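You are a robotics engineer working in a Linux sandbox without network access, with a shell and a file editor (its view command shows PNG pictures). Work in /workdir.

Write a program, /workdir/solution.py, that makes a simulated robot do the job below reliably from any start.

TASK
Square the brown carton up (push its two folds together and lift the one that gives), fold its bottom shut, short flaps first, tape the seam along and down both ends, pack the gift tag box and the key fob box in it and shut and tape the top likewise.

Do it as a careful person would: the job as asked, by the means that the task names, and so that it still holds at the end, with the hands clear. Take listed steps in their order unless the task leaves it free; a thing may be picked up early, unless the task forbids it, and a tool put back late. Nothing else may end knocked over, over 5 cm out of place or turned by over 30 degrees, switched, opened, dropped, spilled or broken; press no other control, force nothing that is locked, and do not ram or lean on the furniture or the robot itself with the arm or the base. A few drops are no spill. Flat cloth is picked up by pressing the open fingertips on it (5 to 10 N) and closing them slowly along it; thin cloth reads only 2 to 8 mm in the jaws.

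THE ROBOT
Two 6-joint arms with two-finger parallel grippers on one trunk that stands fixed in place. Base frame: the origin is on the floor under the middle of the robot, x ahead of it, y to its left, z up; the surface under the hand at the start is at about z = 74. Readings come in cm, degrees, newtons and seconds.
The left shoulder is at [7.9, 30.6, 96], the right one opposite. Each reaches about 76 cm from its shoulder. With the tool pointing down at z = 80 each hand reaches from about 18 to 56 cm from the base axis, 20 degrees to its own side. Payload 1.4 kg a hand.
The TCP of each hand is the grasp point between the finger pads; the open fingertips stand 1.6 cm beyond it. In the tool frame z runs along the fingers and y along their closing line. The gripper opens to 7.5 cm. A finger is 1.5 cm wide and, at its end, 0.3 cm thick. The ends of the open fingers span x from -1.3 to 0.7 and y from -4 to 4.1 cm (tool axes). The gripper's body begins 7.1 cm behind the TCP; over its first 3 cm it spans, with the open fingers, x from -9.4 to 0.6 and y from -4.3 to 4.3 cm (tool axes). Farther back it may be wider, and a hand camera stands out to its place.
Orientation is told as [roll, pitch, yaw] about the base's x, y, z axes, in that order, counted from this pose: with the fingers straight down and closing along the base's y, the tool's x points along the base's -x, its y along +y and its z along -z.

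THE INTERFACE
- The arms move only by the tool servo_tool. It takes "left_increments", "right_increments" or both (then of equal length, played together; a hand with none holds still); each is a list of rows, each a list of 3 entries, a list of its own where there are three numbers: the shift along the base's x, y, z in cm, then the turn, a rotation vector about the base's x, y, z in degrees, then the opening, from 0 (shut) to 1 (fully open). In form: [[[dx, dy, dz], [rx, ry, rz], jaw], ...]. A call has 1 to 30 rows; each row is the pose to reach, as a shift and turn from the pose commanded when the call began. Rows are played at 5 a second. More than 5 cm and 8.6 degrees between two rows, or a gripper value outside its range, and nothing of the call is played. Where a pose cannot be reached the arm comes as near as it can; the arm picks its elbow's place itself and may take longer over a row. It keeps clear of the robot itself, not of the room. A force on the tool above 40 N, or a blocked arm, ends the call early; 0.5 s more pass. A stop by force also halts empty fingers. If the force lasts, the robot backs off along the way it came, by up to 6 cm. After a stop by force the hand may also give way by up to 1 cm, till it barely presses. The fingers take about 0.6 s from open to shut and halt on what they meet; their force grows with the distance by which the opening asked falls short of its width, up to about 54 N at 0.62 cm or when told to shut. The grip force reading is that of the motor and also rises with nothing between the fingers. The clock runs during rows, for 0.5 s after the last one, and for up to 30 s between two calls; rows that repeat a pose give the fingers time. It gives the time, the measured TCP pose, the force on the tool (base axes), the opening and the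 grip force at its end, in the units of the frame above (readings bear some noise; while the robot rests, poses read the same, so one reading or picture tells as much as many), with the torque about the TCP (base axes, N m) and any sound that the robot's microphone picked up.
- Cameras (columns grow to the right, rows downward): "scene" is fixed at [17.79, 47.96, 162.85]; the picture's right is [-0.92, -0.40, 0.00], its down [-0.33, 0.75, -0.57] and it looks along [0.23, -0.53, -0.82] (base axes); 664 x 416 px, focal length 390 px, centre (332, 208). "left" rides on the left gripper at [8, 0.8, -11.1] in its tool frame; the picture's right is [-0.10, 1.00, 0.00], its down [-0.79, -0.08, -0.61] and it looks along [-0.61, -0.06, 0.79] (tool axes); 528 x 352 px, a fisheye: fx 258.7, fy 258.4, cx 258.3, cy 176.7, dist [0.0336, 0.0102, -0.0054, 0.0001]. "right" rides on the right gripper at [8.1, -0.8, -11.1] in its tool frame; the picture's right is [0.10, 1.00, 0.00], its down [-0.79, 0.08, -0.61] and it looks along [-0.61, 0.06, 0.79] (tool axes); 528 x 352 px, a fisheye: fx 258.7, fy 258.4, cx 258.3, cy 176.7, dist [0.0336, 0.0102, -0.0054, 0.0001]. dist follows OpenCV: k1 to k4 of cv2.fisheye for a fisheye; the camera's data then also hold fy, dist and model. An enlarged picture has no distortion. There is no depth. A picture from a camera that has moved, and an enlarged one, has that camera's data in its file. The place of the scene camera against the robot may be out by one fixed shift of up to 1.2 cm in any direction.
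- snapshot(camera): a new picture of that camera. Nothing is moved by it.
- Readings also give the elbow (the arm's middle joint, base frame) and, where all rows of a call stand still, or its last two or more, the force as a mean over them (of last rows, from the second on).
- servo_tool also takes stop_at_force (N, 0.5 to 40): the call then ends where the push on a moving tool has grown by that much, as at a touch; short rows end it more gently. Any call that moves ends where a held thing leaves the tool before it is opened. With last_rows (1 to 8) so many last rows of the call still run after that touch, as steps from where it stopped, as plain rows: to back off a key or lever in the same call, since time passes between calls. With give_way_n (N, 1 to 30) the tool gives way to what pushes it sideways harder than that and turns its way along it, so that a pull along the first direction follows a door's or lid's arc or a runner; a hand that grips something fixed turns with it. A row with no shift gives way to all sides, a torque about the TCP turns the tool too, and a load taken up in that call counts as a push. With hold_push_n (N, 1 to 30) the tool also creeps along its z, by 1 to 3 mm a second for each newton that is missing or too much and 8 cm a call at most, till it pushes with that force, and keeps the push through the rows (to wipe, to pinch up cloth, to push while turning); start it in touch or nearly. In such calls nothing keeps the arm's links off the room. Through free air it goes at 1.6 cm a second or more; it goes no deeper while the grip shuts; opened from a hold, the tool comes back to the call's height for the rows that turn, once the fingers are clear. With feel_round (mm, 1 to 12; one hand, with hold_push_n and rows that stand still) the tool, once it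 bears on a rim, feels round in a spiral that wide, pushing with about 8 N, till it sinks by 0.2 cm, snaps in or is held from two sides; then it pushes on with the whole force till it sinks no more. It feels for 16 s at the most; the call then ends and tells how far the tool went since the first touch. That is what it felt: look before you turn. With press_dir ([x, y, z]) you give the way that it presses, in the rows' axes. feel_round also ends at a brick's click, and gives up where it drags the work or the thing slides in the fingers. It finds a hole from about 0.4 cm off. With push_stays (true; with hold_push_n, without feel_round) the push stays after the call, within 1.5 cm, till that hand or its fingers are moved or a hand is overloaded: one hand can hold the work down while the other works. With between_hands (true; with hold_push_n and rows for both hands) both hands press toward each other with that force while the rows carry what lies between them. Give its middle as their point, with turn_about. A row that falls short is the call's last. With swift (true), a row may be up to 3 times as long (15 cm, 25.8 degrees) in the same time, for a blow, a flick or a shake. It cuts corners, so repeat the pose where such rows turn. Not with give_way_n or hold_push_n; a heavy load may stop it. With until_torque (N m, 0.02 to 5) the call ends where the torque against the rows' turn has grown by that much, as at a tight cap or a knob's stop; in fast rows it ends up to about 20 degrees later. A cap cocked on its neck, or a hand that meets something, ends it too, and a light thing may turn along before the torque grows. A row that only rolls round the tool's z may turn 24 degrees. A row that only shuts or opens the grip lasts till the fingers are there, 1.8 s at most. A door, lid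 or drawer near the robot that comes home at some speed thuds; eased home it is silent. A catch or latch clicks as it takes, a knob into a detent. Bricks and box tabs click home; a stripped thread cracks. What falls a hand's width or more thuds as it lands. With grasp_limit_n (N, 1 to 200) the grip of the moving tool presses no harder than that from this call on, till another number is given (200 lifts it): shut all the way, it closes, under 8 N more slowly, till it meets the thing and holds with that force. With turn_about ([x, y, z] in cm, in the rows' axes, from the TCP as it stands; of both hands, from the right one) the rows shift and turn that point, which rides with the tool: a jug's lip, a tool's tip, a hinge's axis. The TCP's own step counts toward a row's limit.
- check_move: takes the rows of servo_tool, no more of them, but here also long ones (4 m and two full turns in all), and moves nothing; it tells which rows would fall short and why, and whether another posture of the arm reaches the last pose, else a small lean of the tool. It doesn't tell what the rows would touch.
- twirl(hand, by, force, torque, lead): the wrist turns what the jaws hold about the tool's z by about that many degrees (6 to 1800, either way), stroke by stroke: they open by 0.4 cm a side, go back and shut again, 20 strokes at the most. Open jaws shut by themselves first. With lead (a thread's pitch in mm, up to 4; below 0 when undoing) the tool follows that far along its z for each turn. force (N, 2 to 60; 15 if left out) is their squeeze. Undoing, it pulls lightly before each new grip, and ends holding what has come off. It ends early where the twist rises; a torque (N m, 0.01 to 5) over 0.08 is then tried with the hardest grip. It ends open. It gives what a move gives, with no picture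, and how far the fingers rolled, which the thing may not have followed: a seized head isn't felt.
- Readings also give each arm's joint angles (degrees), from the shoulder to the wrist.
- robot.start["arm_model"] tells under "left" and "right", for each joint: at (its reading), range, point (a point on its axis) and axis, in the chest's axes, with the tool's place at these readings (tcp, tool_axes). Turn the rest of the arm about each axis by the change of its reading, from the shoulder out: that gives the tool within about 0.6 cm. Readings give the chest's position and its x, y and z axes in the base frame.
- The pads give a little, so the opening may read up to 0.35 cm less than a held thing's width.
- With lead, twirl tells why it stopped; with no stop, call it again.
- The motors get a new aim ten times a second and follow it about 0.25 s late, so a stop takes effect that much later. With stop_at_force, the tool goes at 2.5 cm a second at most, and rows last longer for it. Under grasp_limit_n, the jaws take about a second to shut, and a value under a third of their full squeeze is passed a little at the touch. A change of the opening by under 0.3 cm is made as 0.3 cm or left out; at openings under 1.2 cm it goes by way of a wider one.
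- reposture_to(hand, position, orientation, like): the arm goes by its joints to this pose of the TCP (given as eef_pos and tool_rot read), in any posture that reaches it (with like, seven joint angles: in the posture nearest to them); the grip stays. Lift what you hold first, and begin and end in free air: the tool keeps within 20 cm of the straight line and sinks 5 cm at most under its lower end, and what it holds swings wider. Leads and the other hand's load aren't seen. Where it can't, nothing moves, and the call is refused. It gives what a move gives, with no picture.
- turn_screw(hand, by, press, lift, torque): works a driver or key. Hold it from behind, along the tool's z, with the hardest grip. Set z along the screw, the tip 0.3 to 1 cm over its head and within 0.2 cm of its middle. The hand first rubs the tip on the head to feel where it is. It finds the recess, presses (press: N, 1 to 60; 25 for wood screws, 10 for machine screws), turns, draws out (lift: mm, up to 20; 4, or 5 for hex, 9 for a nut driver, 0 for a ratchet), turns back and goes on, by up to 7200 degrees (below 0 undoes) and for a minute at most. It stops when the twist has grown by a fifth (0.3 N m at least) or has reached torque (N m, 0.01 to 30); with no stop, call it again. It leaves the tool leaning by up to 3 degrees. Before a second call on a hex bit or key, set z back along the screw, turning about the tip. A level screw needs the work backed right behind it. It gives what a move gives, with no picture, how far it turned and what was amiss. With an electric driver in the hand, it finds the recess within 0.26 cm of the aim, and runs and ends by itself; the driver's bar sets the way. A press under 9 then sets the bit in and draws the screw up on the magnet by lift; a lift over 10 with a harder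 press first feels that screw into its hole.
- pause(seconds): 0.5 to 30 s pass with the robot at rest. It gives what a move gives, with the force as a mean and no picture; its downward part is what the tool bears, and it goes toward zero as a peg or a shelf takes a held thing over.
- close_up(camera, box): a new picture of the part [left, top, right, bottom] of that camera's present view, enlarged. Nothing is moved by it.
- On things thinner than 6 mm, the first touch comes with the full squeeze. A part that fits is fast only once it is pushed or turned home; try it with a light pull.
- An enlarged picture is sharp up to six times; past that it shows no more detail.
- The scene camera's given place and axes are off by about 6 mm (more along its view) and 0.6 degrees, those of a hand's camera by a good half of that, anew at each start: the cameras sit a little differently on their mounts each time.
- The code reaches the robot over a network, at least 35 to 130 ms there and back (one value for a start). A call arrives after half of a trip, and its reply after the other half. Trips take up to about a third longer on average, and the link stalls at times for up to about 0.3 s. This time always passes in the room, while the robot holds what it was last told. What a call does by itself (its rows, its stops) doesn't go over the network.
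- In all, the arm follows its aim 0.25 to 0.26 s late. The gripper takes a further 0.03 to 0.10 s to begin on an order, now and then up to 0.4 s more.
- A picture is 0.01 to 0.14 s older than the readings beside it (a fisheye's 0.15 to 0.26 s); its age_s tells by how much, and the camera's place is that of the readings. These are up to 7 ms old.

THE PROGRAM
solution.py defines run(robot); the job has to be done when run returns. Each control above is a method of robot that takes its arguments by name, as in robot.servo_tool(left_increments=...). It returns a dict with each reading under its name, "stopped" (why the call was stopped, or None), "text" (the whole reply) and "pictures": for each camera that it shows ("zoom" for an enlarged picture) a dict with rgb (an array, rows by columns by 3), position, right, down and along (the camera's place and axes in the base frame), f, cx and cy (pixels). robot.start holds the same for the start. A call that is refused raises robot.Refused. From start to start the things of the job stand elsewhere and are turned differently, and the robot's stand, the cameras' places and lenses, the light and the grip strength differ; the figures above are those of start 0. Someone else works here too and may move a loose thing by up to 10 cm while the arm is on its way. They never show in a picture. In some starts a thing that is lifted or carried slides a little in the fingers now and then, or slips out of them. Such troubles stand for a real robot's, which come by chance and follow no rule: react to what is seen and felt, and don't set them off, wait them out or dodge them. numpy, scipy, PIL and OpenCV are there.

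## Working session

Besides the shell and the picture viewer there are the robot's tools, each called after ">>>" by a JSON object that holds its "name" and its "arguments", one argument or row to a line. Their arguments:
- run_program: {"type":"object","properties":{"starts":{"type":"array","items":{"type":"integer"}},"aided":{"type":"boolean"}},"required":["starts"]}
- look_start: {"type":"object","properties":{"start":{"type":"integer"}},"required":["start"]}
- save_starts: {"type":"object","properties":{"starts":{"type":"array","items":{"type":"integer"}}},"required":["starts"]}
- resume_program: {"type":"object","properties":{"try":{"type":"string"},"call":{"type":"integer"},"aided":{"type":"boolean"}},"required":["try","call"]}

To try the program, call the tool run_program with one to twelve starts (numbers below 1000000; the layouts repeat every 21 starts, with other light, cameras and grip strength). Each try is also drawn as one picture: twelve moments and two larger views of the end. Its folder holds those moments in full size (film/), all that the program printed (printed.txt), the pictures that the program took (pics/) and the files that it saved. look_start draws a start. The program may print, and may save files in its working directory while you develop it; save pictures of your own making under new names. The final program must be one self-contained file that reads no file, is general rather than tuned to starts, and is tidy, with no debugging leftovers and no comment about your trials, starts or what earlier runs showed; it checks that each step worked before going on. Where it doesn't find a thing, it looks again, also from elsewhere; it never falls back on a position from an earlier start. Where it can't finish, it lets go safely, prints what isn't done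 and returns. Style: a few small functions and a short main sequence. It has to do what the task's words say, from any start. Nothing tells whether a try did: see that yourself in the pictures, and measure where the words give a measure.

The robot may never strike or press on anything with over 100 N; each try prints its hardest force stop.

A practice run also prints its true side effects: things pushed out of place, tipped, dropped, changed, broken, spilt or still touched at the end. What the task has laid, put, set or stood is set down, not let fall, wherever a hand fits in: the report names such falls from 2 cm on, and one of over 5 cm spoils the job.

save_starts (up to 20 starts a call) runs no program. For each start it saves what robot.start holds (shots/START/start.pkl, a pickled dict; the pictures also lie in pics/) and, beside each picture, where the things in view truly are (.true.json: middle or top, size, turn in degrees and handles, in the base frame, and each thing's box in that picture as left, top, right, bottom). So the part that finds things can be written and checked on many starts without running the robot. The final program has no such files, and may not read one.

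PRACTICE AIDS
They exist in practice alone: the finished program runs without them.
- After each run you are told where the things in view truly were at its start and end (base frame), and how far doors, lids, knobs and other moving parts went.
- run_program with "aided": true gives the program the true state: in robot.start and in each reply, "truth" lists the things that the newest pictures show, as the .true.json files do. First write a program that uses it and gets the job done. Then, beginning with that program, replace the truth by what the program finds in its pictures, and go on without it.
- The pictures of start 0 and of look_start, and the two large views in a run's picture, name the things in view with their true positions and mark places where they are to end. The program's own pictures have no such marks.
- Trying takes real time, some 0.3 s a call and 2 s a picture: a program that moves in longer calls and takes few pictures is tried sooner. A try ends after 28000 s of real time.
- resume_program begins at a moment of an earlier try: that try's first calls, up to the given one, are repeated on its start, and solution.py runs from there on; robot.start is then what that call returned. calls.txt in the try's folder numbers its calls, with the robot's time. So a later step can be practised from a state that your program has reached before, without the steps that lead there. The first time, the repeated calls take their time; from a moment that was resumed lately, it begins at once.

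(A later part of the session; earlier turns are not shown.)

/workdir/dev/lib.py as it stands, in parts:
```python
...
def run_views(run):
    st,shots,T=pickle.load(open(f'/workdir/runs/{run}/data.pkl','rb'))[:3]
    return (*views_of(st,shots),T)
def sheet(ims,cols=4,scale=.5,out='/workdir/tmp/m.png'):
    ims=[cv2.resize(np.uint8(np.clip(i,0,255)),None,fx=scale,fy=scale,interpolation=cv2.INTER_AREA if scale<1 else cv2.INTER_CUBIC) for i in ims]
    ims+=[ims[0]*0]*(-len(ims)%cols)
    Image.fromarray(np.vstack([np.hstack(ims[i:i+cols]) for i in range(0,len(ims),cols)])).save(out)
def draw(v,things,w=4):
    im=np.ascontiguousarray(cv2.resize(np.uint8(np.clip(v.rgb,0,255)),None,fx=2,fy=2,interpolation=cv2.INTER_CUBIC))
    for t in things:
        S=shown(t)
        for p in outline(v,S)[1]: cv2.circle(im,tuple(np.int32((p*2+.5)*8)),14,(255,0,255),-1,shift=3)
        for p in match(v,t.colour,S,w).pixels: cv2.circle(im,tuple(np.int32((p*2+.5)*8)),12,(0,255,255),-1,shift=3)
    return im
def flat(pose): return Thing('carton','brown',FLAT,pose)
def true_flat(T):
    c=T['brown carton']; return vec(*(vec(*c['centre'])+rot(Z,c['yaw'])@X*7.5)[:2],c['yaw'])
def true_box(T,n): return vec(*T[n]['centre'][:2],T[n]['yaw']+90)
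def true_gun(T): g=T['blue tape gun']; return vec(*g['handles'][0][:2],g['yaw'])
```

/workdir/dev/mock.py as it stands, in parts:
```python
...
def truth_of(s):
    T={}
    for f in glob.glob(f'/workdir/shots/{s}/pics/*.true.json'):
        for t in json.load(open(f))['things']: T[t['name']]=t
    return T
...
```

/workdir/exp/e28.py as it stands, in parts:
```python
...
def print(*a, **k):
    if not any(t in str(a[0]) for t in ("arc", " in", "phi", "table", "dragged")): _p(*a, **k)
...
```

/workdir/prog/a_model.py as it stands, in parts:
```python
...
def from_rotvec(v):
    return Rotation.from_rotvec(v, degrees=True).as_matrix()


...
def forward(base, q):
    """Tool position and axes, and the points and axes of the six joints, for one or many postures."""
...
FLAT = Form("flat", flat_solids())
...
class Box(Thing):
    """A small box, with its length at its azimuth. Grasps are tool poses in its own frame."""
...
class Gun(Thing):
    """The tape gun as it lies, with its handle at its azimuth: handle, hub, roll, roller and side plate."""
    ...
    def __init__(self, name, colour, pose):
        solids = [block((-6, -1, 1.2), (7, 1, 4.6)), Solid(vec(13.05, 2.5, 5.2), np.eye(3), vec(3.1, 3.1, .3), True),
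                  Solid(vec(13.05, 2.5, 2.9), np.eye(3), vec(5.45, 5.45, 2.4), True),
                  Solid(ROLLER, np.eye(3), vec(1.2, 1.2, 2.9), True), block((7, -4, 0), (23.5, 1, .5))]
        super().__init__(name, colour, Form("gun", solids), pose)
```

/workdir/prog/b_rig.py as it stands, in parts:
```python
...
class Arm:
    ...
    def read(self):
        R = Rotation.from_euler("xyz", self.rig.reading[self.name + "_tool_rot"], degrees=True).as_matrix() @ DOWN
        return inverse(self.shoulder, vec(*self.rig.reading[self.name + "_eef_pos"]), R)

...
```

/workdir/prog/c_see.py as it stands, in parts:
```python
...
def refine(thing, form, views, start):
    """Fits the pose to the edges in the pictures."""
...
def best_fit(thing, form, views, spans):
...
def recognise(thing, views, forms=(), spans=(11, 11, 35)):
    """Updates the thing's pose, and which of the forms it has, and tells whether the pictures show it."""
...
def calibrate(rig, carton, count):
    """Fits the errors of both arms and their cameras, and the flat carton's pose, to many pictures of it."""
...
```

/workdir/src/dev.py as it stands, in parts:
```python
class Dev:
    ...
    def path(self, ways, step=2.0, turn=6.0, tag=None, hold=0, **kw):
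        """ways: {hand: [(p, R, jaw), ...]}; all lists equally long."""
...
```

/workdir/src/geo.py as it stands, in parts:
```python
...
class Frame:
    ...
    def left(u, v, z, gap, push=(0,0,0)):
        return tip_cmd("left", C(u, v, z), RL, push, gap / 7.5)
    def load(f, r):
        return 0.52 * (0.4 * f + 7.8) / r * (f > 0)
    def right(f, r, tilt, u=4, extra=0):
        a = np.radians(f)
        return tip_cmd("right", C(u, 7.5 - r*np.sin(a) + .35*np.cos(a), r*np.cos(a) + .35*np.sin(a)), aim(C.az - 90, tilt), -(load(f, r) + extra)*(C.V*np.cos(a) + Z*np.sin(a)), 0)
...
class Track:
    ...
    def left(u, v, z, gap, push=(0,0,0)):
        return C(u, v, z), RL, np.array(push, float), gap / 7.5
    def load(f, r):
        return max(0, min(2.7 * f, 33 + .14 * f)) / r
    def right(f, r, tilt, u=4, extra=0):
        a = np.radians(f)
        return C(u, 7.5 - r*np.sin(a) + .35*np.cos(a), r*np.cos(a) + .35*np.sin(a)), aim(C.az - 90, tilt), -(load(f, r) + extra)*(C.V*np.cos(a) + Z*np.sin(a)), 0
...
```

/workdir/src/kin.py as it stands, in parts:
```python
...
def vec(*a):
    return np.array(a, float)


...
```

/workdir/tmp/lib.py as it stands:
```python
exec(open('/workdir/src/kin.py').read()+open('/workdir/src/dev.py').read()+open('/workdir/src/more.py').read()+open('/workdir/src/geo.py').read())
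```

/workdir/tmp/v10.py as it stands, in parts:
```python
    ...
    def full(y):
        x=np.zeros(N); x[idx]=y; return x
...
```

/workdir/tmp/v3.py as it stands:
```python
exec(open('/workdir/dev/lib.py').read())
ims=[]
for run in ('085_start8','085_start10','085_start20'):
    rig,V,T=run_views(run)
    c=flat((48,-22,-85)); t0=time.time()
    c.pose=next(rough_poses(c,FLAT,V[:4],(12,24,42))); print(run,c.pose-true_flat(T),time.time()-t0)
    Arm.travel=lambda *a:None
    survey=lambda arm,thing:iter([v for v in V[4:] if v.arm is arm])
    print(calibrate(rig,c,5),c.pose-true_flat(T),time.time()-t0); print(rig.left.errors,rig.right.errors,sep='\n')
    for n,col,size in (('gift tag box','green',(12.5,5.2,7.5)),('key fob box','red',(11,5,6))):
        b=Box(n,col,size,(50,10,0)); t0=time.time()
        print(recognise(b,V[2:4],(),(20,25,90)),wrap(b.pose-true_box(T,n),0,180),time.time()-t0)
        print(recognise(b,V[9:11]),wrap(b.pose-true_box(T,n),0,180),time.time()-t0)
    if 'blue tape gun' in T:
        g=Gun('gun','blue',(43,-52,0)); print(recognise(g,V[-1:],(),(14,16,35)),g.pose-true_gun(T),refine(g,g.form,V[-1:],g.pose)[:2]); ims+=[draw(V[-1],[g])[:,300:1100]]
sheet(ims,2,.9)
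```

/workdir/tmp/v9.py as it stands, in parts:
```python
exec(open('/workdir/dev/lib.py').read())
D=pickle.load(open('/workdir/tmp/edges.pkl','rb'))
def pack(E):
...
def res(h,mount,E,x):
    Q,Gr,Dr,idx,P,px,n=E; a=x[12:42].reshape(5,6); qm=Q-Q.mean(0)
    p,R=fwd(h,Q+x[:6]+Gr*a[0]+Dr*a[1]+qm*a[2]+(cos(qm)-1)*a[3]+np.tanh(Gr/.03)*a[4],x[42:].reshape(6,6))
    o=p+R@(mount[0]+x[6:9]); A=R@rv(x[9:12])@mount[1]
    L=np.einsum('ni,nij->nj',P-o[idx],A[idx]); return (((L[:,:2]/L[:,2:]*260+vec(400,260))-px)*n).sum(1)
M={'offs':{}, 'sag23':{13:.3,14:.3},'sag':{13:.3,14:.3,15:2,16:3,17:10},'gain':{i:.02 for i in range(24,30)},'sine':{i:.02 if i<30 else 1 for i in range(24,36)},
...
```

View /workdir/tmp/m.png

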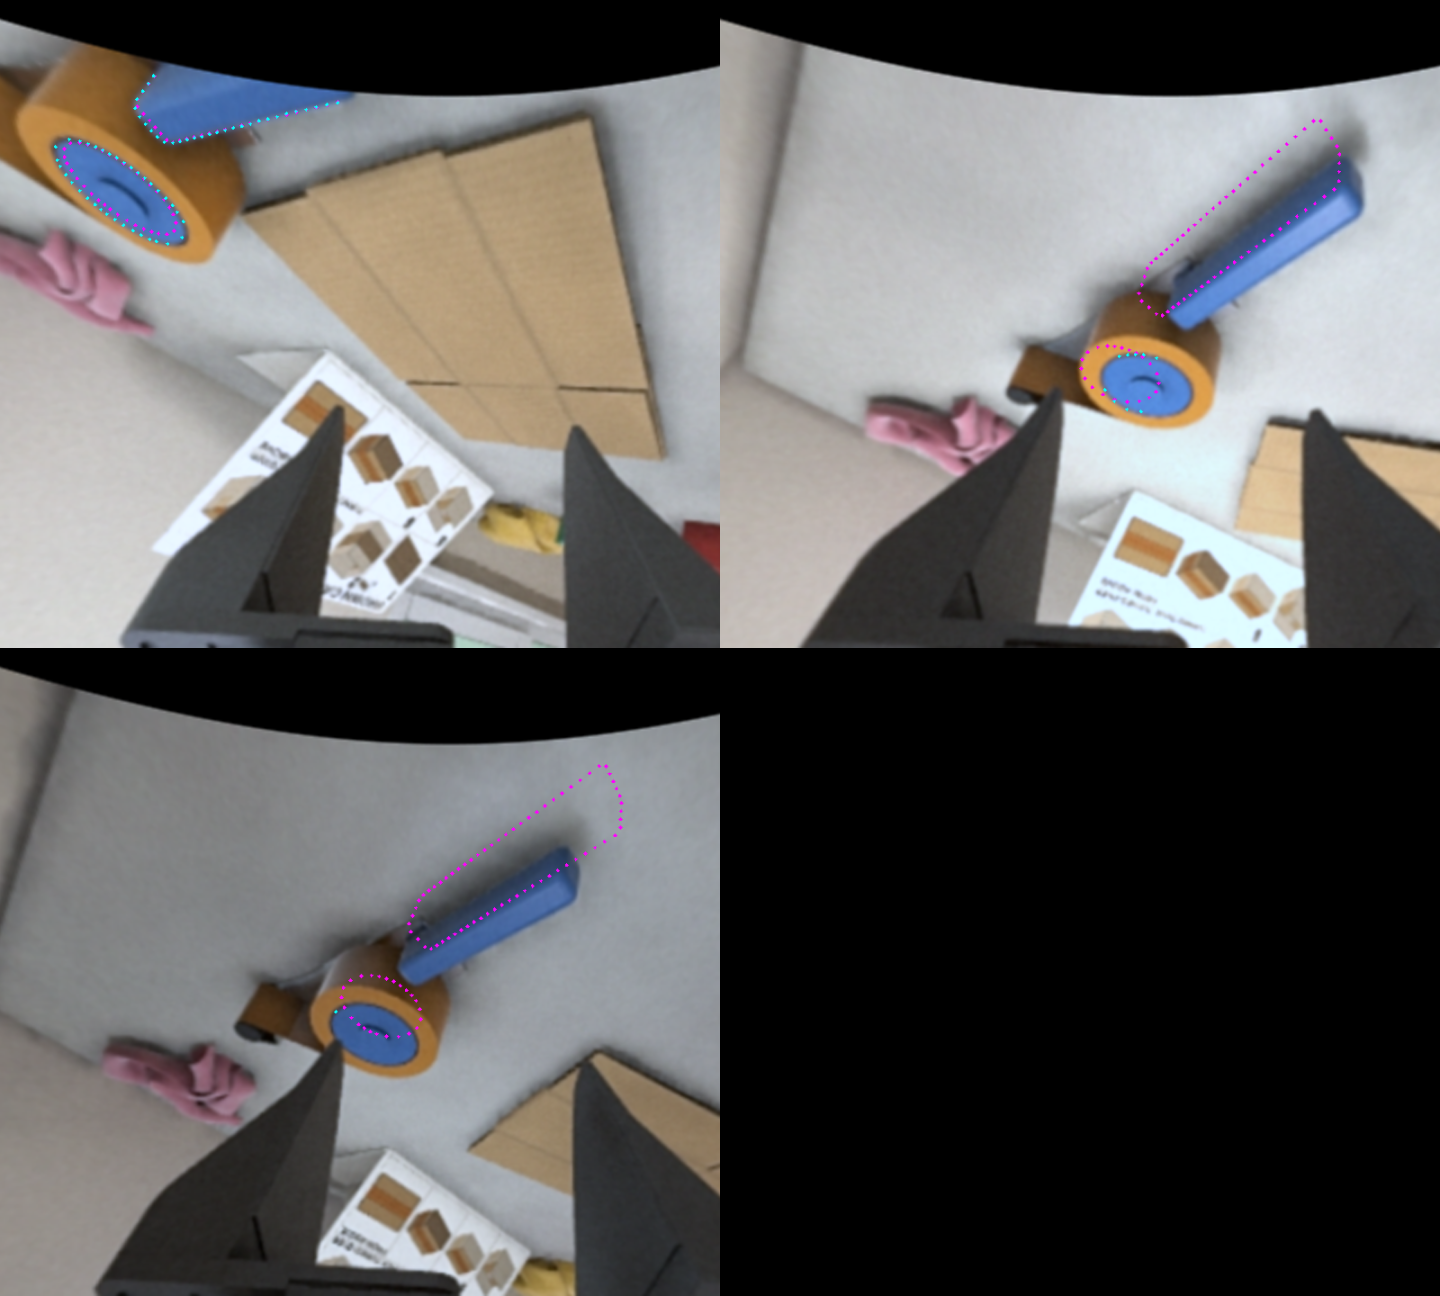

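```bash
cd /workdir && sed -i 's/vec(3.1, 3.1, .3)/vec(3.8, 3.8, .3)/' prog/a_model.py && cat > tmp/v3b.py <<'EOF'
exec(open('/workdir/dev/lib.py').read())
ims=[]
for run in ('085_start10','085_start20'):
    rig,V,T=run_views(run)
    c=flat(true_flat(T))
    Arm.travel=lambda *a:None
    survey=lambda arm,thing:iter([v for v in V[4:] if v.arm is arm])
    calibrate(rig,c,5)
    B=[Box(n,col,size,true_box(T,n)) for n,col,size in (('gift tag box','green',(12.5,5.2,7.5)),('key fob box','red',(11,5,6)))]
    ims+=[draw(V[i],[c]+B) for i in (4,5,6,7,8,10)]
    g=Gun('gun','blue',(43,-52,0)); print(recognise(g,V[-1:],(),(14,16,35)),g.pose-true_gun(T),refine(g,g.form,V[-1:],g.pose)[:2])
sheet(ims,3,.42)
EOF
python3 tmp/v3b.py
```

```text
True [-1.07 -0.69 -1.51] (np.int64(71), np.float64(0.7634408602150538))
True [-0.28  0.07 -0.28] (np.int64(58), np.float64(0.7073170731707317))
```

View /workdir/tmp/m.png

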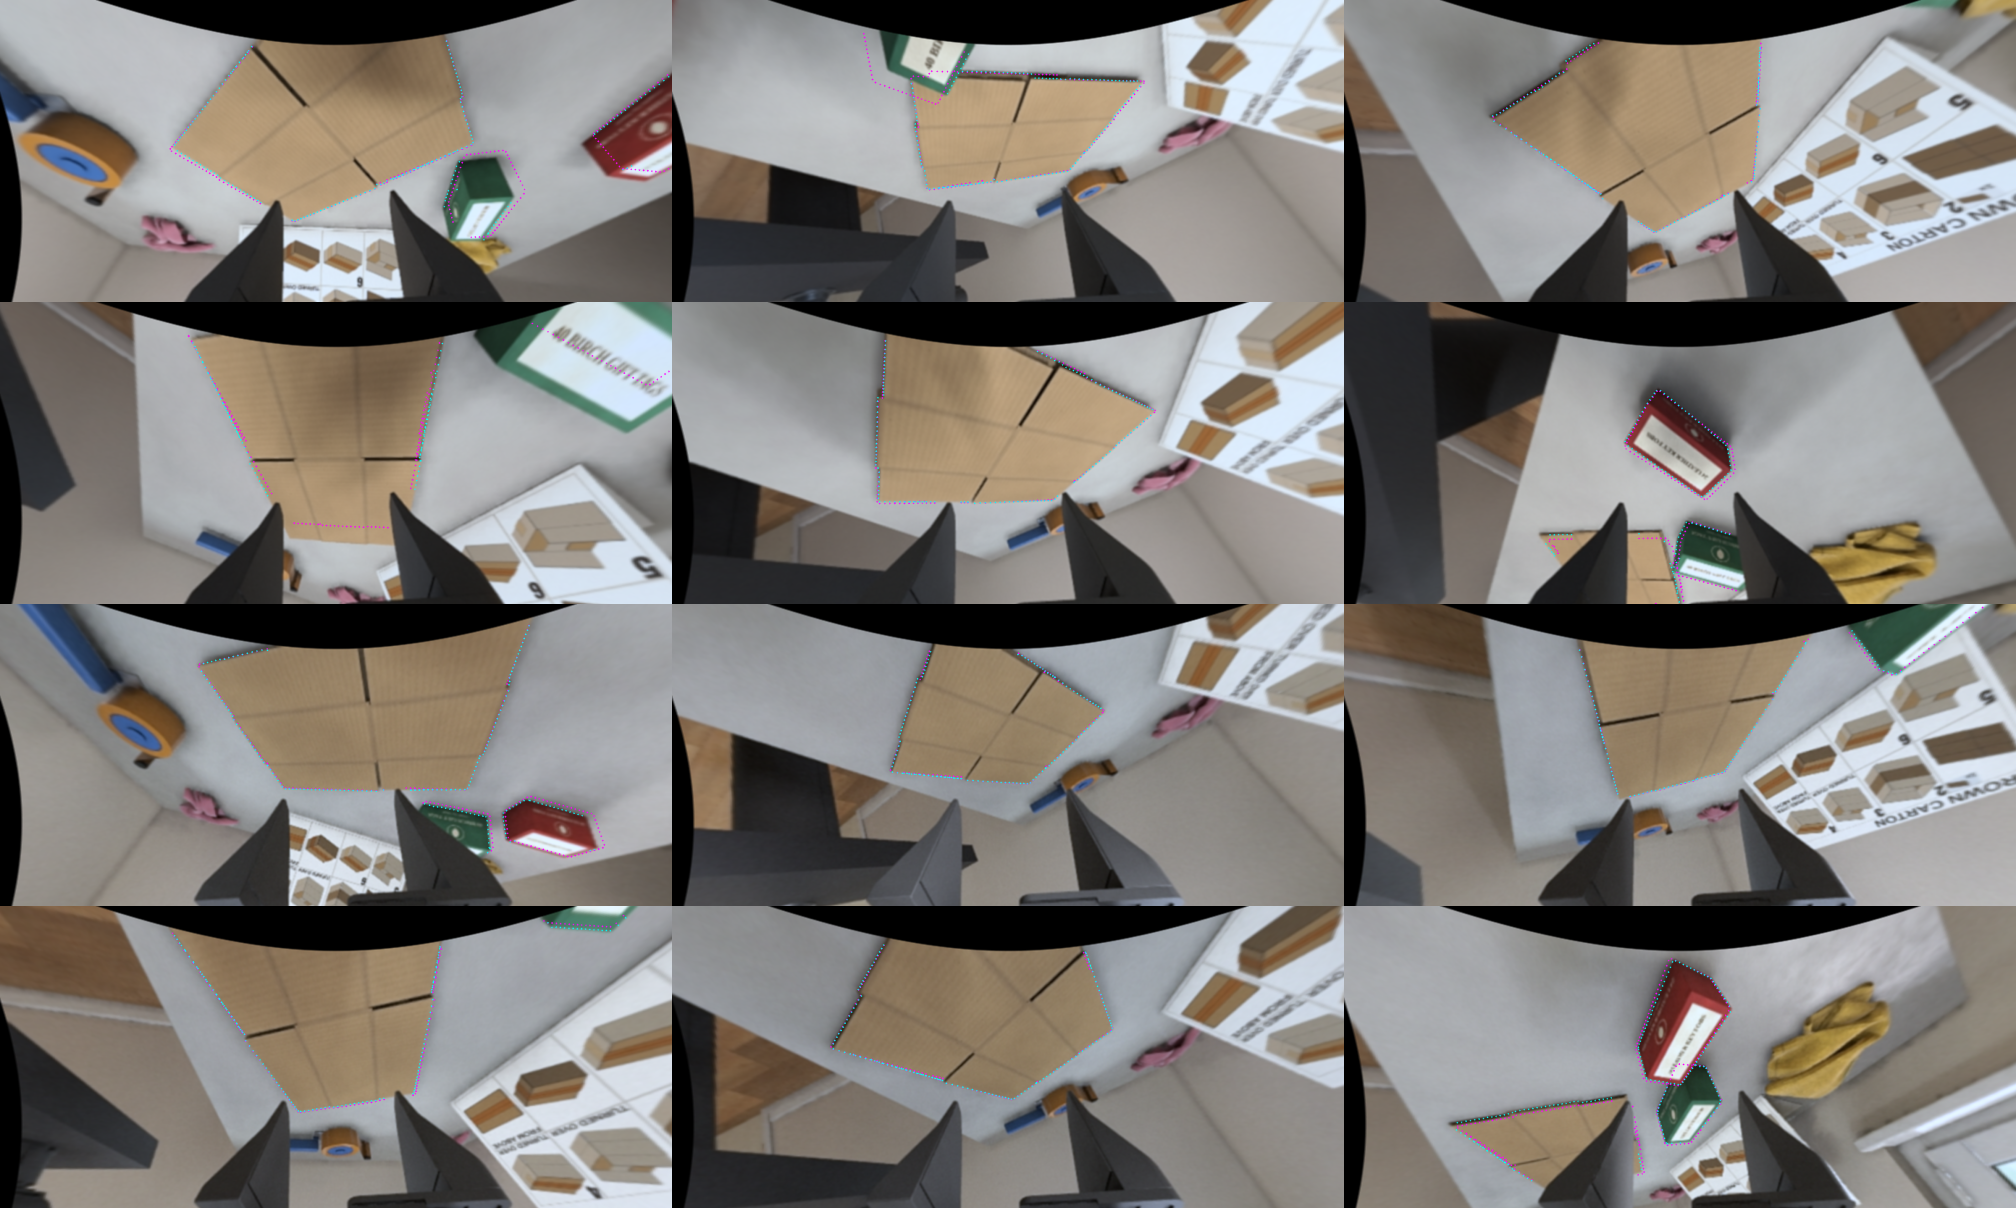

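```bash
cd /workdir && cat > tmp/v11.py <<'EOF'
exec(open('/workdir/dev/lib.py').read())
for run in ('085_start10','085_start20','085_start8'):
    rig,V,T=run_views(run); shots=pickle.load(open(f'/workdir/runs/{run}/data.pkl','rb'))[1]
    c=flat(true_flat(T))
    Arm.travel=lambda *a:None
    survey=lambda arm,thing:iter([v for v in V[4:] if v.arm is arm])
    calibrate(rig,c,5); print(run,rig.left.errors)
    for i,v in enumerate(V):
        if v.arm is not rig.left: continue
        c.pose=true_flat(T); f=best_fit(c,FLAT,[v],(5,5,14))
        pic=shots[i][1]; p,R,_,_=forward(v.arm.shoulder,v.q)
        print(i,v.q.round(),f.count,round(f.share,2),f.pose-c.pose,'cam',pic['position']-p-R@v.arm.mount[0],pic.get('age_s'))
EOF
python3 tmp/v11.py; grep -n "" runs/085_start10/calls.txt | sed -n 10,32p | cut -c1-160
```

```text
085_start10 [ 0.19  1.78  0.53  2.71 -1.11  3.72 -0.01  0.08 -0.03  0.82  0.06  0.56 -0.56 -0.94  0.  ]
0 [35.  5. 88. 86. -1. 35.] 112 0.99 [-3.01  0.07 -2.  ] cam [ 0.01  0.01 -0.  ] 0.234
2 [-12. -30. 101.  75.  20.  26.] 107 1.0 [ 0.59 -0.67 -1.92] cam [ 0.05 -0.02  0.  ] 0.218
4 [-49.  45.  51.  64. -13. -61.] 130 0.83 [ 0.46 -0.43 -1.88] cam [-0.01  0.02  0.  ] 0.223
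5 [-13.  42.  54.  74.  38. 103.] 130 0.82 [ 0.45 -0.28 -2.43] cam [-0.04 -0.05  0.03] 0.211
6 [-52.  21. 103.  19. -13.  12.] 151 0.91 [ 0.48 -0.33 -1.89] cam [-0.02 -0.03  0.03] 0.226
7 [-33.  56.  29.  76.  16.  10.] 63 0.39 [ 4.8  -6.82 -4.92] cam [-0.02 -0.04  0.01] 0.22
8 [-28.  28.  91.  32.  27.  70.] 133 0.89 [ 0.43 -0.44 -2.14] cam [-0.02 -0.09  0.02] 0.215
9 [-14.  29.  83.  47.  12.  59.] 91 0.84 [-0.58  0.61 -2.36] cam [-0.03 -0.05 -0.01] 0.236
10 [-3. 19. 96. 62.  9. 42.] 42 0.93 [-1.55  0.   -1.75] cam [-0.02 -0.05 -0.01] 0.224
085_start20 [-0.03 -1.04  1.28 -3.88 -0.28 -1.77 -0.06 -0.33 -1.51 -0.33  0.49 -1.39  0.83  0.03 -0.09]
0 [ 35.   5. 100.  75.  -0.  35.] 87 0.93 [-1.41  0.48 -1.22] cam [-0.01 -0.01 -0.  ] 0.223
2 [-11. -30. 101.  74.  21.  27.] 105 0.92 [-0.95  0.92 -1.05] cam [ 0.03 -0.03  0.  ] 0.212
4 [-50.  47.  47.  66. -13. -62.] 138 0.96 [ 0.37  0.25 -1.49] cam [ 0.05 -0.   -0.  ] 0.208
5 [-14.  42.  53.  74.  37. 102.] 130 0.96 [ 0.36  0.18 -1.37] cam [ 0.09 -0.02 -0.02] 0.21
6 [-53.  22. 102.  20. -14.  12.] 99 0.99 [ 0.24  0.41 -1.42] cam [ 0.05  0.   -0.  ] 0.205
7 [-35.  57.  32.  74.  15.  37.] 127 0.98 [ 0.08  0.55 -2.14] cam [ 0.01  0.02 -0.07] 0.209
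8 [-29.  29.  91.  32.  27.  69.] 139 0.93 [ 0.35  0.26 -1.32] cam [ 0.03 -0.04 -0.02] 0.198
9 [-10.  33.  87.  27.  21.  59.] 123 0.9 [-0.25  1.   -1.76] cam [ 0.05 -0.03  0.03] 0.222
10 [-4. 25. 92. 41. 10. 54.] 79 0.87 [-0.34  0.93 -1.13] cam [0.06 0.04 0.01] 0.2
085_start8 [-0.22  0.84 -0.14 -0.01 -1.27  1.08 -0.03  0.23  0.29 -0.57  0.14  0.43 -0.34  0.43 -0.01]
0 [14.  6. 98. 76. -1. 14.] 24 0.73 [-0.46  2.98  1.19] cam [ 0. -0.  0.] 0.213
2 [-12. -30. 101.  74.  20.  27.] 65 0.9 [-0.09  0.65 -0.89] cam [ 0.04 -0.05 -0.01] 0.226
4 [-55.  45.  64.  35. -15. -50.] 158 0.91 [ 0.29 -0.11 -0.29] cam [ 0.02 -0.04  0.01] 0.22
5 [-39.  51.  53.  43.  22.  60.] 105 0.91 [ 0.27 -0.07 -0.23] cam [ 0.   -0.08 -0.01] 0.224
6 [-51.  22.  88.  31.  -4.  25.] 76 0.88 [ 0.29 -0.21 -0.03] cam [ 0.05 -0.05 -0.  ] 0.237
7 [-36.  58.  40.  49.  23.   2.] 107 0.93 [ 0.34 -0.02 -0.33] cam [-0.   -0.09  0.02] 0.226
8 [-40.  25.  84.  35.  13. -14.] 101 0.9 [ 0.08 -0.1  -0.54] cam [ 0.03 -0.06  0.01] 0.216
9 [-26.  32.  78.  32.  12. -15.] 142 0.87 [ 0.54  0.57 -0.63] cam [ 0.02 -0.03  0.03] 0.232
10 [-24.  29.  87.  41.   2. -25.] 80 0.71 [ 0.41  1.38 -0.03] cam [ 0.01 -0.02 -0.01] 0.235
10:10 12.2 s pause
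11:11 12.3 s snapshot
12:12 16.7 s servo_tool
13:13 17.8 s pause
14:14 18.1 s snapshot
15:15 20.5 s servo_tool
16:16 21.6 s pause
17:17 21.7 s snapshot
18:18 23.5 s servo_tool
19:19 24.6 s pause
20:20 24.7 s snapshot
21:21 27.1 s servo_tool
22:22 28.2 s pause
23:23 28.3 s snapshot
24:24 30.4 s servo_tool
25:25 31.5 s pause
26:26 31.6 s snapshot
27:27 33.5 s servo_tool
28:28 34.5 s pause
29:29 34.6 s snapshot
30:30 36.9 s servo_tool
31:31 40.7 s servo_tool
32:32 41.8 s pause
```

```bash
cd /workdir && cat > tmp/v12.py <<'EOF'
exec(open('/workdir/dev/lib.py').read())
for run in ('085_start10','085_start20'):
    rig,V,T=run_views(run); shots=pickle.load(open(f'/workdir/runs/{run}/data.pkl','rb'))[1]
    for i,v in enumerate(V[:11]):
        if v.arm is not rig.left: continue
        r=shots[i][2]; q=np.array(r['left_joint angles'])
        print(i,v.q.round(1),q, forward(v.arm.shoulder,q[[0,1,3,4,5,6]]*vec(1,1,1,1,1,1)-vec(0,0,0,0,90,0))[0]-r['left_eef_pos'],r['left_force'])
print(shots[7][2]['text'][:600])
EOF
python3 tmp/v12.py; sed -n 1,30p src/kin.py
```

```text
0 [35.4  5.4 88.2 85.9 -0.7 35.4] [-35.4   5.4   0.   88.2  85.9  90.6 -35.4] [  0.02 -34.49   0.01] [0.7, -0.1, 0.0]
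2 [-11.8 -30.2 100.7  74.5  20.3  26.4] [ 11.8 -30.2   0.  100.7  74.5  69.7 -26.4] [-0.01 15.96 -0.  ] [-0.2, 0.8, 0.6]
4 [-48.8  45.   51.3  63.5 -12.7 -61.4] [ 48.8  44.9   0.   51.3  63.5 102.7  61.4] [-0.03 78.6   0.06] [-1.0, 2.5, -1.2]
5 [-13.4  42.   53.6  73.9  37.7 102.9] [  13.4   42.     0.    53.5   73.9   52.3 -103. ] [ 0.02 36.28  0.04] [2.7, 0.2, 1.0]
6 [-52.1  20.8 103.2  19.2 -13.5  12.5] [ 52.1  20.8   0.  103.3  19.2 103.5 -12.5] [-0.01 65.97 -0.02] [1.3, -1.9, 0.1]
7 [-33.1  56.4  29.3  75.5  15.5   9.7] [33.1 56.4  0.  29.3 75.5 74.5 -9.7] [ 0.03 62.51  0.02] [-6.8, 4.3, -3.0]
8 [-27.8  28.1  90.9  31.8  27.3  69.8] [ 27.9  28.2   0.   90.8  31.9  62.7 -69.8] [-0.02 52.98 -0.01] [2.9, -1.2, 1.1]
9 [-14.2  29.4  82.7  46.7  12.3  59. ] [ 14.3  29.4   0.   82.8  46.7  77.7 -58.9] [-0.04 22.7  -0.06] [-2.1, 0.2, 0.7]
10 [-3.1 19.1 95.7 62.5  8.6 42.1] [  3.1  19.1   0.   95.7  62.5  81.4 -42.1] [-0.02  2.73  0.01] [0.4, 0.1, -0.1]
0 [ 35.5   4.6 100.   75.1  -0.5  35.3] [-35.4   4.5   0.  100.1  75.1  90.5 -35.2] [ -0.01 -34.34  -0.02] [0.4, -0.3, -0.4]
2 [-11.3 -30.4 101.2  74.3  20.8  27.3] [ 11.4 -30.4   0.  101.2  74.3  69.3 -27.2] [-0.01 15.78 -0.01] [0.5, 0.4, 0.2]
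4 [-49.6  46.9  47.4  65.6 -13.4 -62.1] [ 49.6  46.9   0.   47.6  65.5 103.4  62. ] [-0.01 80.05 -0.06] [-1.3, 2.1, -0.6]
5 [-14.3  42.   53.3  73.5  37.4 101.7] [  14.3   42.     0.    53.3   73.5   52.6 -101.8] [ 0.02 37.67 -0.04] [-1.2, -0.4, -0.6]
6 [-52.8  21.9 101.8  19.6 -13.9  12. ] [ 52.8  21.9   0.  101.9  19.6 103.9 -12. ] [ 0.01 67.4   0.  ] [1.3, -2.4, 0.1]
7 [-35.2  56.7  32.2  73.5  14.9  37. ] [ 35.2  56.6   0.   32.3  73.4  75.1 -37.1] [ 0.03 63.23 -0.  ] [8.8, -5.5, 2.6]
8 [-28.6  28.5  91.2  31.8  26.8  69.2] [ 28.6  28.5   0.   91.3  31.8  63.1 -69.2] [-0.05 53.59 -0.01] [-0.7, 0.5, -0.8]
9 [-10.   33.   86.9  26.6  21.3  58.6] [ 10.   33.    0.   86.8  26.6  68.7 -58.5] [ 0.03 23.12  0.06] [-1.8, 0.3, 0.3]
10 [-4.3 25.3 91.5 41.2 10.2 54. ] [  4.3  25.4   0.   91.5  41.3  79.8 -54.1] [-0.02  5.53 -0.05] [1.7, -0.3, -0.5]
t: 24.9
left_eef_pos: [47.82, -1.61, 92.93]
left_tool_rot: [-0.8, -22.9, -74.4]
left_force: [8.8, -5.5, 2.6]
left_mean force: [8.2, -5.57, 2.1]
left_ft_torque: [0.07, 0.07, 0.02]
left_finger_gap: 7.5
left_grip_force: 0.2
left_joint angles: [35.2, 56.6, 0.0, 32.3, 73.4, 75.1, -37.1]
left_elbow: [25.6, 16.11, 110.49]
right_eef_pos: [24.98, -21.96, 110.98]
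right_tool_rot: [-0.3, -39.9, 45.0]
right_force: [-0.7, 0.3, -0.4]
right_mean force: [-0.42, 0.34, -0.43]
right_ft_torque: [0.03, 0.01, -0.02]
right_finger_gap: 7.5
right_grip_force: 0.0
right_joint angles: [12.0, -30.2, 0.0, 100.8, 74.2, 69.8,
import numpy as np
import cv2
from scipy.spatial.transform import Rotation as Rot
np.set_printoptions(precision=2, suppress=True, linewidth=160)

DOWN = np.diag([-1.0, 1.0, -1.0])
X, Y, Z = np.eye(3)


def vec(*a):
    return np.array(a, float)


def unit(v):
    return np.asarray(v, float) / np.linalg.norm(v)


def rot(axis, deg):
    return Rot.from_rotvec(unit(axis) * np.radians(deg)).as_matrix()


def rotvec(R):
    return Rot.from_matrix(R).as_rotvec(degrees=True)


def from_rotvec(v):
    return Rot.from_rotvec(v, degrees=True).as_matrix()


def from_rpy(rpy):
```

```bash
cd /workdir && sed -i 's/if v.arm is arm\])/if v.arm is arm and v.q[2]>45][:5])/' tmp/v3.py && python3 tmp/v3.py && cat > tmp/v13.py <<'EOF'
exec(open('/workdir/dev/lib.py').read())
D=pickle.load(open('/workdir/tmp/edges.pkl','rb'))
def pack(E):
    idx=np.concatenate([np.full(len(e[3][::2]),i) for i,e in enumerate(E)])
    return [np.array([e[k] for e in E]) for k in range(3)]+[idx]+[np.concatenate([e[k][::2] for e in E]) for k in (3,4,5)]
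def res(h,mount,E,x,mode):
    Q,Gr,Dr,idx,P,px,n=E; b=vec(6,30 if h=='left' else -30,96); s=x[6:9]
    if mode=='shift': p,R,_,_=forward(b+s,Q+x[:6])
    else:
        p,R,ch,ax=forward(b,Q+(x[:6] if mode[-1]=='2' else 0)); J=np.concatenate([np.cross(ax,p-ch),ax*20],2).transpose(1,2,0)
        lam={'lin':0,'lin2':0,'d1':1,'d2x':2,'d4':4}[mode]
        d=np.degrees((J.transpose(0,2,1)@np.linalg.inv(J@J.transpose(0,2,1)+lam**2*np.eye(6)))@np.r_[s,0,0,0])
        p,R,_,_=forward(b,Q+x[:6]+d)
    o=p+R@(mount[0]+x[9:12]); A=R@from_rotvec(x[12:])@mount[1]
    L=np.einsum('ni,nij->nj',P-o[idx],A[idx]); return (((L[:,:2]/L[:,2:]*260+vec(400,260))-px)*n).sum(1)
for mode in ('shift','lin','lin2','d1','d2x','d4'):
    print(mode,end=' ')
    for run,h,mount,x0,E in D:
        E=pack(E); sig=np.repeat([.7,2.5,2,.25,.4],3)
        f=lambda y:np.r_[res(h,mount,E,y,mode)*.6,y/sig]
        y=least_squares(f,np.zeros(15),x_scale=sig,max_nfev=10).x
        r=least_squares(f,y,loss='soft_l1',f_scale=.5,x_scale=sig,max_nfev=30)
        print(np.percentile(abs(r.fun[:-15])/.6,[50,90]),end='')
    print()
print([np.sort(pack(d[4])[0][:,2])[:4].round() for d in D])
EOF
python3 tmp/v13.py
```

```text
085_start8 [ 1.49 -2.63  1.  ] 0.26691365242004395
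0.8537519142419602 [ 0.25  0.15 -0.39] 3.2528109550476074
[-0.06  0.91  0.16  0.28 -1.3   1.19 -0.01 -0.01  0.47 -0.24  0.28 -0.07 -0.1   0.04 -0.03]
[ 0.03  0.39  2.01  0.71 -1.49 -0.13  0.01  0.01  0.64  0.46 -0.09 -0.2   0.32  0.5   0.03]
True [ 0.19 -0.29 -5.52] 0.3436732292175293
True [ 0.59 -0.11  0.65] 0.41748476028442383
True [ 0.4  -0.65  0.82] 0.3325977325439453
True [0.41 0.12 0.11] 0.40616464614868164
True [0.47 0.15 0.21] (np.int64(67), np.float64(0.9305555555555556))
085_start10 [0.9 0.1 2. ] 0.21582961082458496
0.8572463768115942 [-0.06  0.01  0.1 ] 2.251769781112671
[-0.78 -0.96  0.73  4.74 -0.73  0.71 -0.01  0.24 -0.57  0.05 -0.22 -0.12 -1.15  0.59  0.08]
[ 0.24  0.44  1.81 -0.06 -0.01  2.84  0.01 -0.24  0.29 -0.09 -0.23  0.56  0.2  -0.89  0.05]
False [ -5.5  -4.9 -18. ] 0.30597543716430664
True [-0.08  0.05 -1.77] 0.5501794815063477
False [ 10.6 -16.7  -1. ] 0.31636643409729004
False [ 10.6 -16.7  -1. ] 0.42557549476623535
True [-0.16 -0.59  0.83] (np.int64(70), np.float64(0.7608695652173914))
085_start20 [ 1.03 -0.4  15.  ] 0.20269203186035156
0.9289940828402367 [-0.04  0.35  0.19] 2.669109344482422
[-0.53 -0.21 -0.07 -3.04 -0.5  -3.7   0.   -0.06 -0.79 -0.23 -0.17 -0.85 -0.07  0.06  0.01]
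[ 0.52 -0.08  0.07  2.56  0.06 -2.3  -0.    0.06  0.22 -0.2  -0.4   0.16  0.1  -0.24  0.03]
True [-0.59  0.48  0.26] 0.3585164546966553
True [-0.15  0.15  2.91] 0.6741280555725098
True [-0.34  0.57 -2.76] 0.32291412353515625
True [-0.03  0.08 -0.3 ] 0.3887031078338623
True [0.32 0.07 1.33] (np.int64(58), np.float64(0.7073170731707317))
shift [0.38 1.25][0.43 1.42][0.67 2.12][0.63 1.66][0.88 4.87][0.53 1.9 ][0.58 2.29][0.39 1.37]
lin [0.39 1.26][0.44 1.44][0.71 2.  ][0.6  1.62][1.05 2.89][0.59 1.93][0.55 2.63][0.36 1.46]
lin2 [0.37 1.25][0.39 1.53][0.73 1.95][0.59 1.59][1.04 2.97][0.53 1.78][0.56 2.61][0.35 1.43]
d1 [0.39 1.26][0.46 1.44][0.69 2.08][0.61 1.61][1.15 3.4 ][0.58 1.93][0.54 2.48][0.36 1.45]
d2x [0.4  1.29][0.47 1.46][0.72 2.14][0.61 1.56][1.03 3.61][0.57 1.92][0.56 2.41][0.39 1.48]
d4 [0.45 1.4 ][0.52 1.64][0.75 2.36][0.59 1.51][0.83 4.  ][0.56 1.93][0.64 2.34][0.5  1.55]
[array([58., 66., 69., 69.]), array([59., 60., 70., 79.]), array([40., 53., 64., 78.]), array([ 46.,  55.,  61., 101.]), array([29., 51., 54., 83.]), array([51., 52., 63., 84.]), array([32., 47., 53., 87.]), array([53., 55., 66., 84.])]
```

```bash
cd /workdir && cat > tmp/v3b.py <<'EOF'
exec(open('/workdir/dev/lib.py').read())
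ims=[]
for run in ('085_start10',):
    rig,V,T=run_views(run)
    c=flat(true_flat(T))
    Arm.travel=lambda *a:None
    survey=lambda arm,thing:iter([v for v in V[4:] if v.arm is arm and v.q[2]>45])
    calibrate(rig,c,5)
    B=[Box(n,col,size,true_box(T,n)) for n,col,size in (('gift tag box','green',(12.5,5.2,7.5)),('key fob box','red',(11,5,6)))]
    ims+=[draw(V[i],[c]+B) for i in (0,2,3,9)]
    for b in B:
        for i in (0,2,3,9,10): f=best_fit(b,b.form,[V[i]],(5,5,20)); print(b.name,i,f.count,round(f.share,2),f.pose-b.pose)
sheet(ims,2,.6)
EOF
python3 tmp/v3b.py
```

```text
gift tag box 0 11 0.92 [-1.68  1.55 -1.13]
gift tag box 2 25 0.51 [-1.09  0.66 -5.09]
gift tag box 3 22 0.73 [1.56 1.01 2.58]
gift tag box 9 43 0.47 [-0.02 -0.06  0.39]
gift tag box 10 23 0.57 [-0.34  0.49  2.06]
key fob box 0 16 0.64 [-0.72  0.26  1.48]
key fob box 2 4 0.8 [-1.46  0.37  0.22]
key fob box 3 21 0.7 [ 0.94  0.86 -0.16]
key fob box 9 27 0.9 [-0.37 -0.16  0.32]
key fob box 10 59 0.77 [-0.15  0.03 -0.13]
```

View /workdir/tmp/m.png

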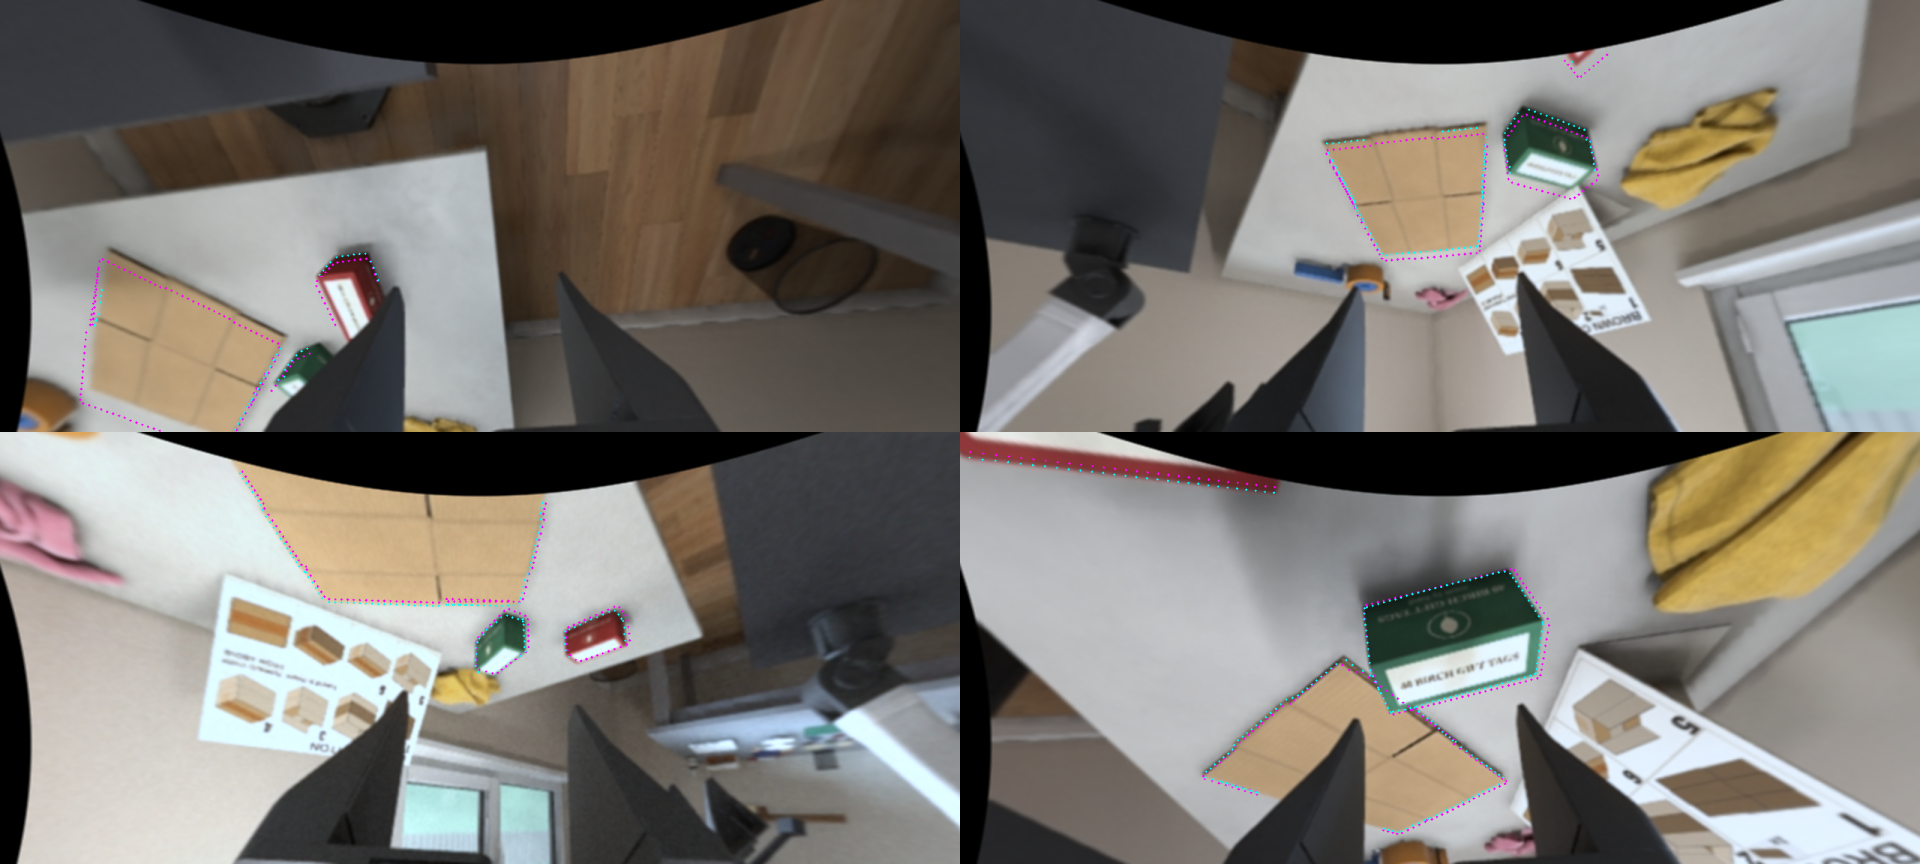

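```bash
cd /workdir && python3 - <<'EOF'
import sys; sys.path.insert(0,'/workdir/dev')
from mock import *
print({(n,tuple(T[n]['size'])) for s in range(21) for T in [truth_of(s)] for n in T if 'box' in n or n=='brown carton' or 'gun' in n})
EOF
cat > tmp/v14.py <<'EOF'
exec(open('/workdir/dev/lib.py').read())
for run in ('085_start8','085_start10','085_start20'):
    rig,V,T=run_views(run)
    c=flat(true_flat(T))
    Arm.travel=lambda *a:None
    survey=lambda arm,thing:iter([v for v in V[2:] if v.arm is arm and v.q[2]>45])
    print(calibrate(rig,c,6),c.pose-true_flat(T),rig.left.errors,rig.right.errors,sep='\n')
    for n,col,size in (('gift tag box','green',(12.5,5.2,7.5)),('key fob box','red',(11,5,6))):
      for shrink in (0,.15,.3):
        b=Box(n,col,vec(*size)-shrink*vec(1,1,.5),true_box(T,n))
        print(n,shrink,*[(int(f.count),round(float(f.share),2),f.pose-b.pose) for i in (2,9,10) for f in [best_fit(b,b.form,[V[i]],(5,5,20))]])
EOF
python3 tmp/v14.py | sed 's/array//g'
```

```text
{('blue tape gun', (30.7, 12.5, 5.8)), ('key fob box', (5.0, 11.0, 6.0)), ('gift tag box', (5.2, 12.5, 7.5)), ('brown carton', (22.0, 10.1, 0.4))}
0.856159669649002
[ 0.29  0.11 -0.43]
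[-0.17  0.97  1.21 -0.86 -1.31  1.12  0.01  0.01  0.52 -0.24  0.23 -0.04 -0.17  0.05 -0.03]
[ 0.38  0.34  1.95  0.83 -1.34  0.34 -0.01 -0.01  0.73  0.48  0.11 -0.14  0.78  0.53 -0.03]
gift tag box 0 (22, 0.67, ([ 0.81, -0.89,  1.63])) (54, 0.76, ([ 0.63, -0.25,  0.84])) (46, 0.88, ([0.46, 0.07, 1.26]))
gift tag box 0.15 (23, 0.7, ([ 0.72, -0.76,  0.12])) (54, 0.77, ([ 0.56, -0.17,  0.34])) (45, 0.88, ([0.36, 0.12, 0.83]))
gift tag box 0.3 (23, 0.7, ([ 0.68, -0.69, -0.39])) (53, 0.76, ([ 0.47, -0.12,  0.17])) (43, 0.88, ([0.27, 0.19, 0.64]))
key fob box 0 (28, 0.68, ([ 0.87, -0.8 ,  0.6 ])) (48, 1.0, ([ 0.49, -0.09,  0.18])) (80, 1.0, ([0.38, 0.14, 0.44]))
key fob box 0.15 (27, 0.68, ([ 0.81, -0.72,  0.21])) (9, 0.23, ([-0.67,  0.1 ,  0.24])) (78, 1.0, ([0.34, 0.15, 0.11]))
key fob box 0.3 (27, 0.68, ([ 0.73, -0.66, -0.19])) (9, 0.16, ([ 3.04, -0.22, -1.62])) (49, 0.65, ([ 0.29,  0.18, -0.26]))
0.8452229299363058
[-0.1  -0.18 -0.64]
[-0.58  0.83  0.66  3.27 -0.68  1.65 -0.02  0.35 -0.14  0.37 -0.01  0.23 -0.73 -0.06  0.04]
[ 0.14  0.15  0.6   1.41 -0.02  3.45  0.02 -0.35  0.07 -0.17 -0.29  0.42  0.2  -0.89  0.05]
gift tag box 0 (34, 0.69, ([ 0.48, -0.37, -3.45])) (43, 0.47, ([ 0.12, -0.01, -0.25])) (24, 0.6, ([-0.32,  0.2 ,  1.44]))
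gift tag box 0.15 (35, 0.71, ([ 0.35, -0.32, -1.5 ])) (68, 0.76, ([-0.21, -0.02, -0.46])) (25, 0.62, ([-0.43,  0.24,  1.14]))
gift tag box 0.3 (37, 0.77, ([ 0.27, -0.3 , -0.29])) (88, 1.0, ([-0.11,  0.05,  0.1 ])) (25, 0.62, ([-0.55,  0.27,  1.36]))
key fob box 0 (3, 0.6, ([ 0.17, -0.21, -0.39])) (30, 1.0, ([ 0.2 ,  0.12, -0.97])) (54, 0.71, ([-0.13,  0.1 , -0.94]))
key fob box 0.15 (4, 0.8, ([ 0.14, -0.79,  5.49])) (31, 1.0, ([ 0.29, -0.04, -1.11])) (73, 0.96, ([-0.23,  0.17, -0.83]))
key fob box 0.3 (2, 0.4, ([ 0.27, -1.01,  6.85])) (32, 1.0, ([ 0.33, -0.08, -0.97])) (71, 0.96, ([-0.26,  0.15, -0.46]))
0.9012738853503185
[-0.09  0.31  0.42]
[-0.23  0.89 -0.67 -3.3  -0.35 -3.58  0.01  0.03 -0.46 -0.18 -0.25 -0.72 -0.07 -0.06  0.02]
[ 0.71 -0.01  0.12  2.46  0.06 -2.32 -0.01 -0.03  0.21 -0.21 -0.41  0.15  0.08 -0.23  0.02]
gift tag box 0 (27, 0.59, ([0.03, 0.38, 2.39])) (65, 0.88, ([-0.22,  0.28,  2.98])) (37, 0.69, ([0.11, 0.4 , 3.41]))
gift tag box 0.15 (28, 0.61, ([-0.08,  0.46,  1.56])) (67, 0.91, ([-0.17,  0.26,  1.52])) (36, 0.67, ([0.14, 0.43, 1.87]))
gift tag box 0.3 (28, 0.61, ([-0.15,  0.46,  0.77])) (67, 0.92, ([-0.11,  0.24,  0.13])) (36, 0.68, ([0.16, 0.45, 0.26]))
key fob box 0 (12, 0.71, ([-4.6 ,  1.02, -0.18])) (32, 0.94, ([-0.27,  0.11,  1.62])) (79, 0.99, ([-0.01,  0.15,  1.55]))
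key fob box 0.15 (12, 0.71, ([-4.45,  0.9 ,  0.02])) (32, 1.0, ([-0.21,  0.06,  0.55])) (79, 1.0, ([-0.01,  0.23,  0.85]))
key fob box 0.3 (12, 0.75, ([-4.39,  1.1 ,  2.02])) (27, 0.87, ([-0.12, -0.16, -0.29])) (64, 0.82, ([-0.09,  0.3 ,  0.55]))
```

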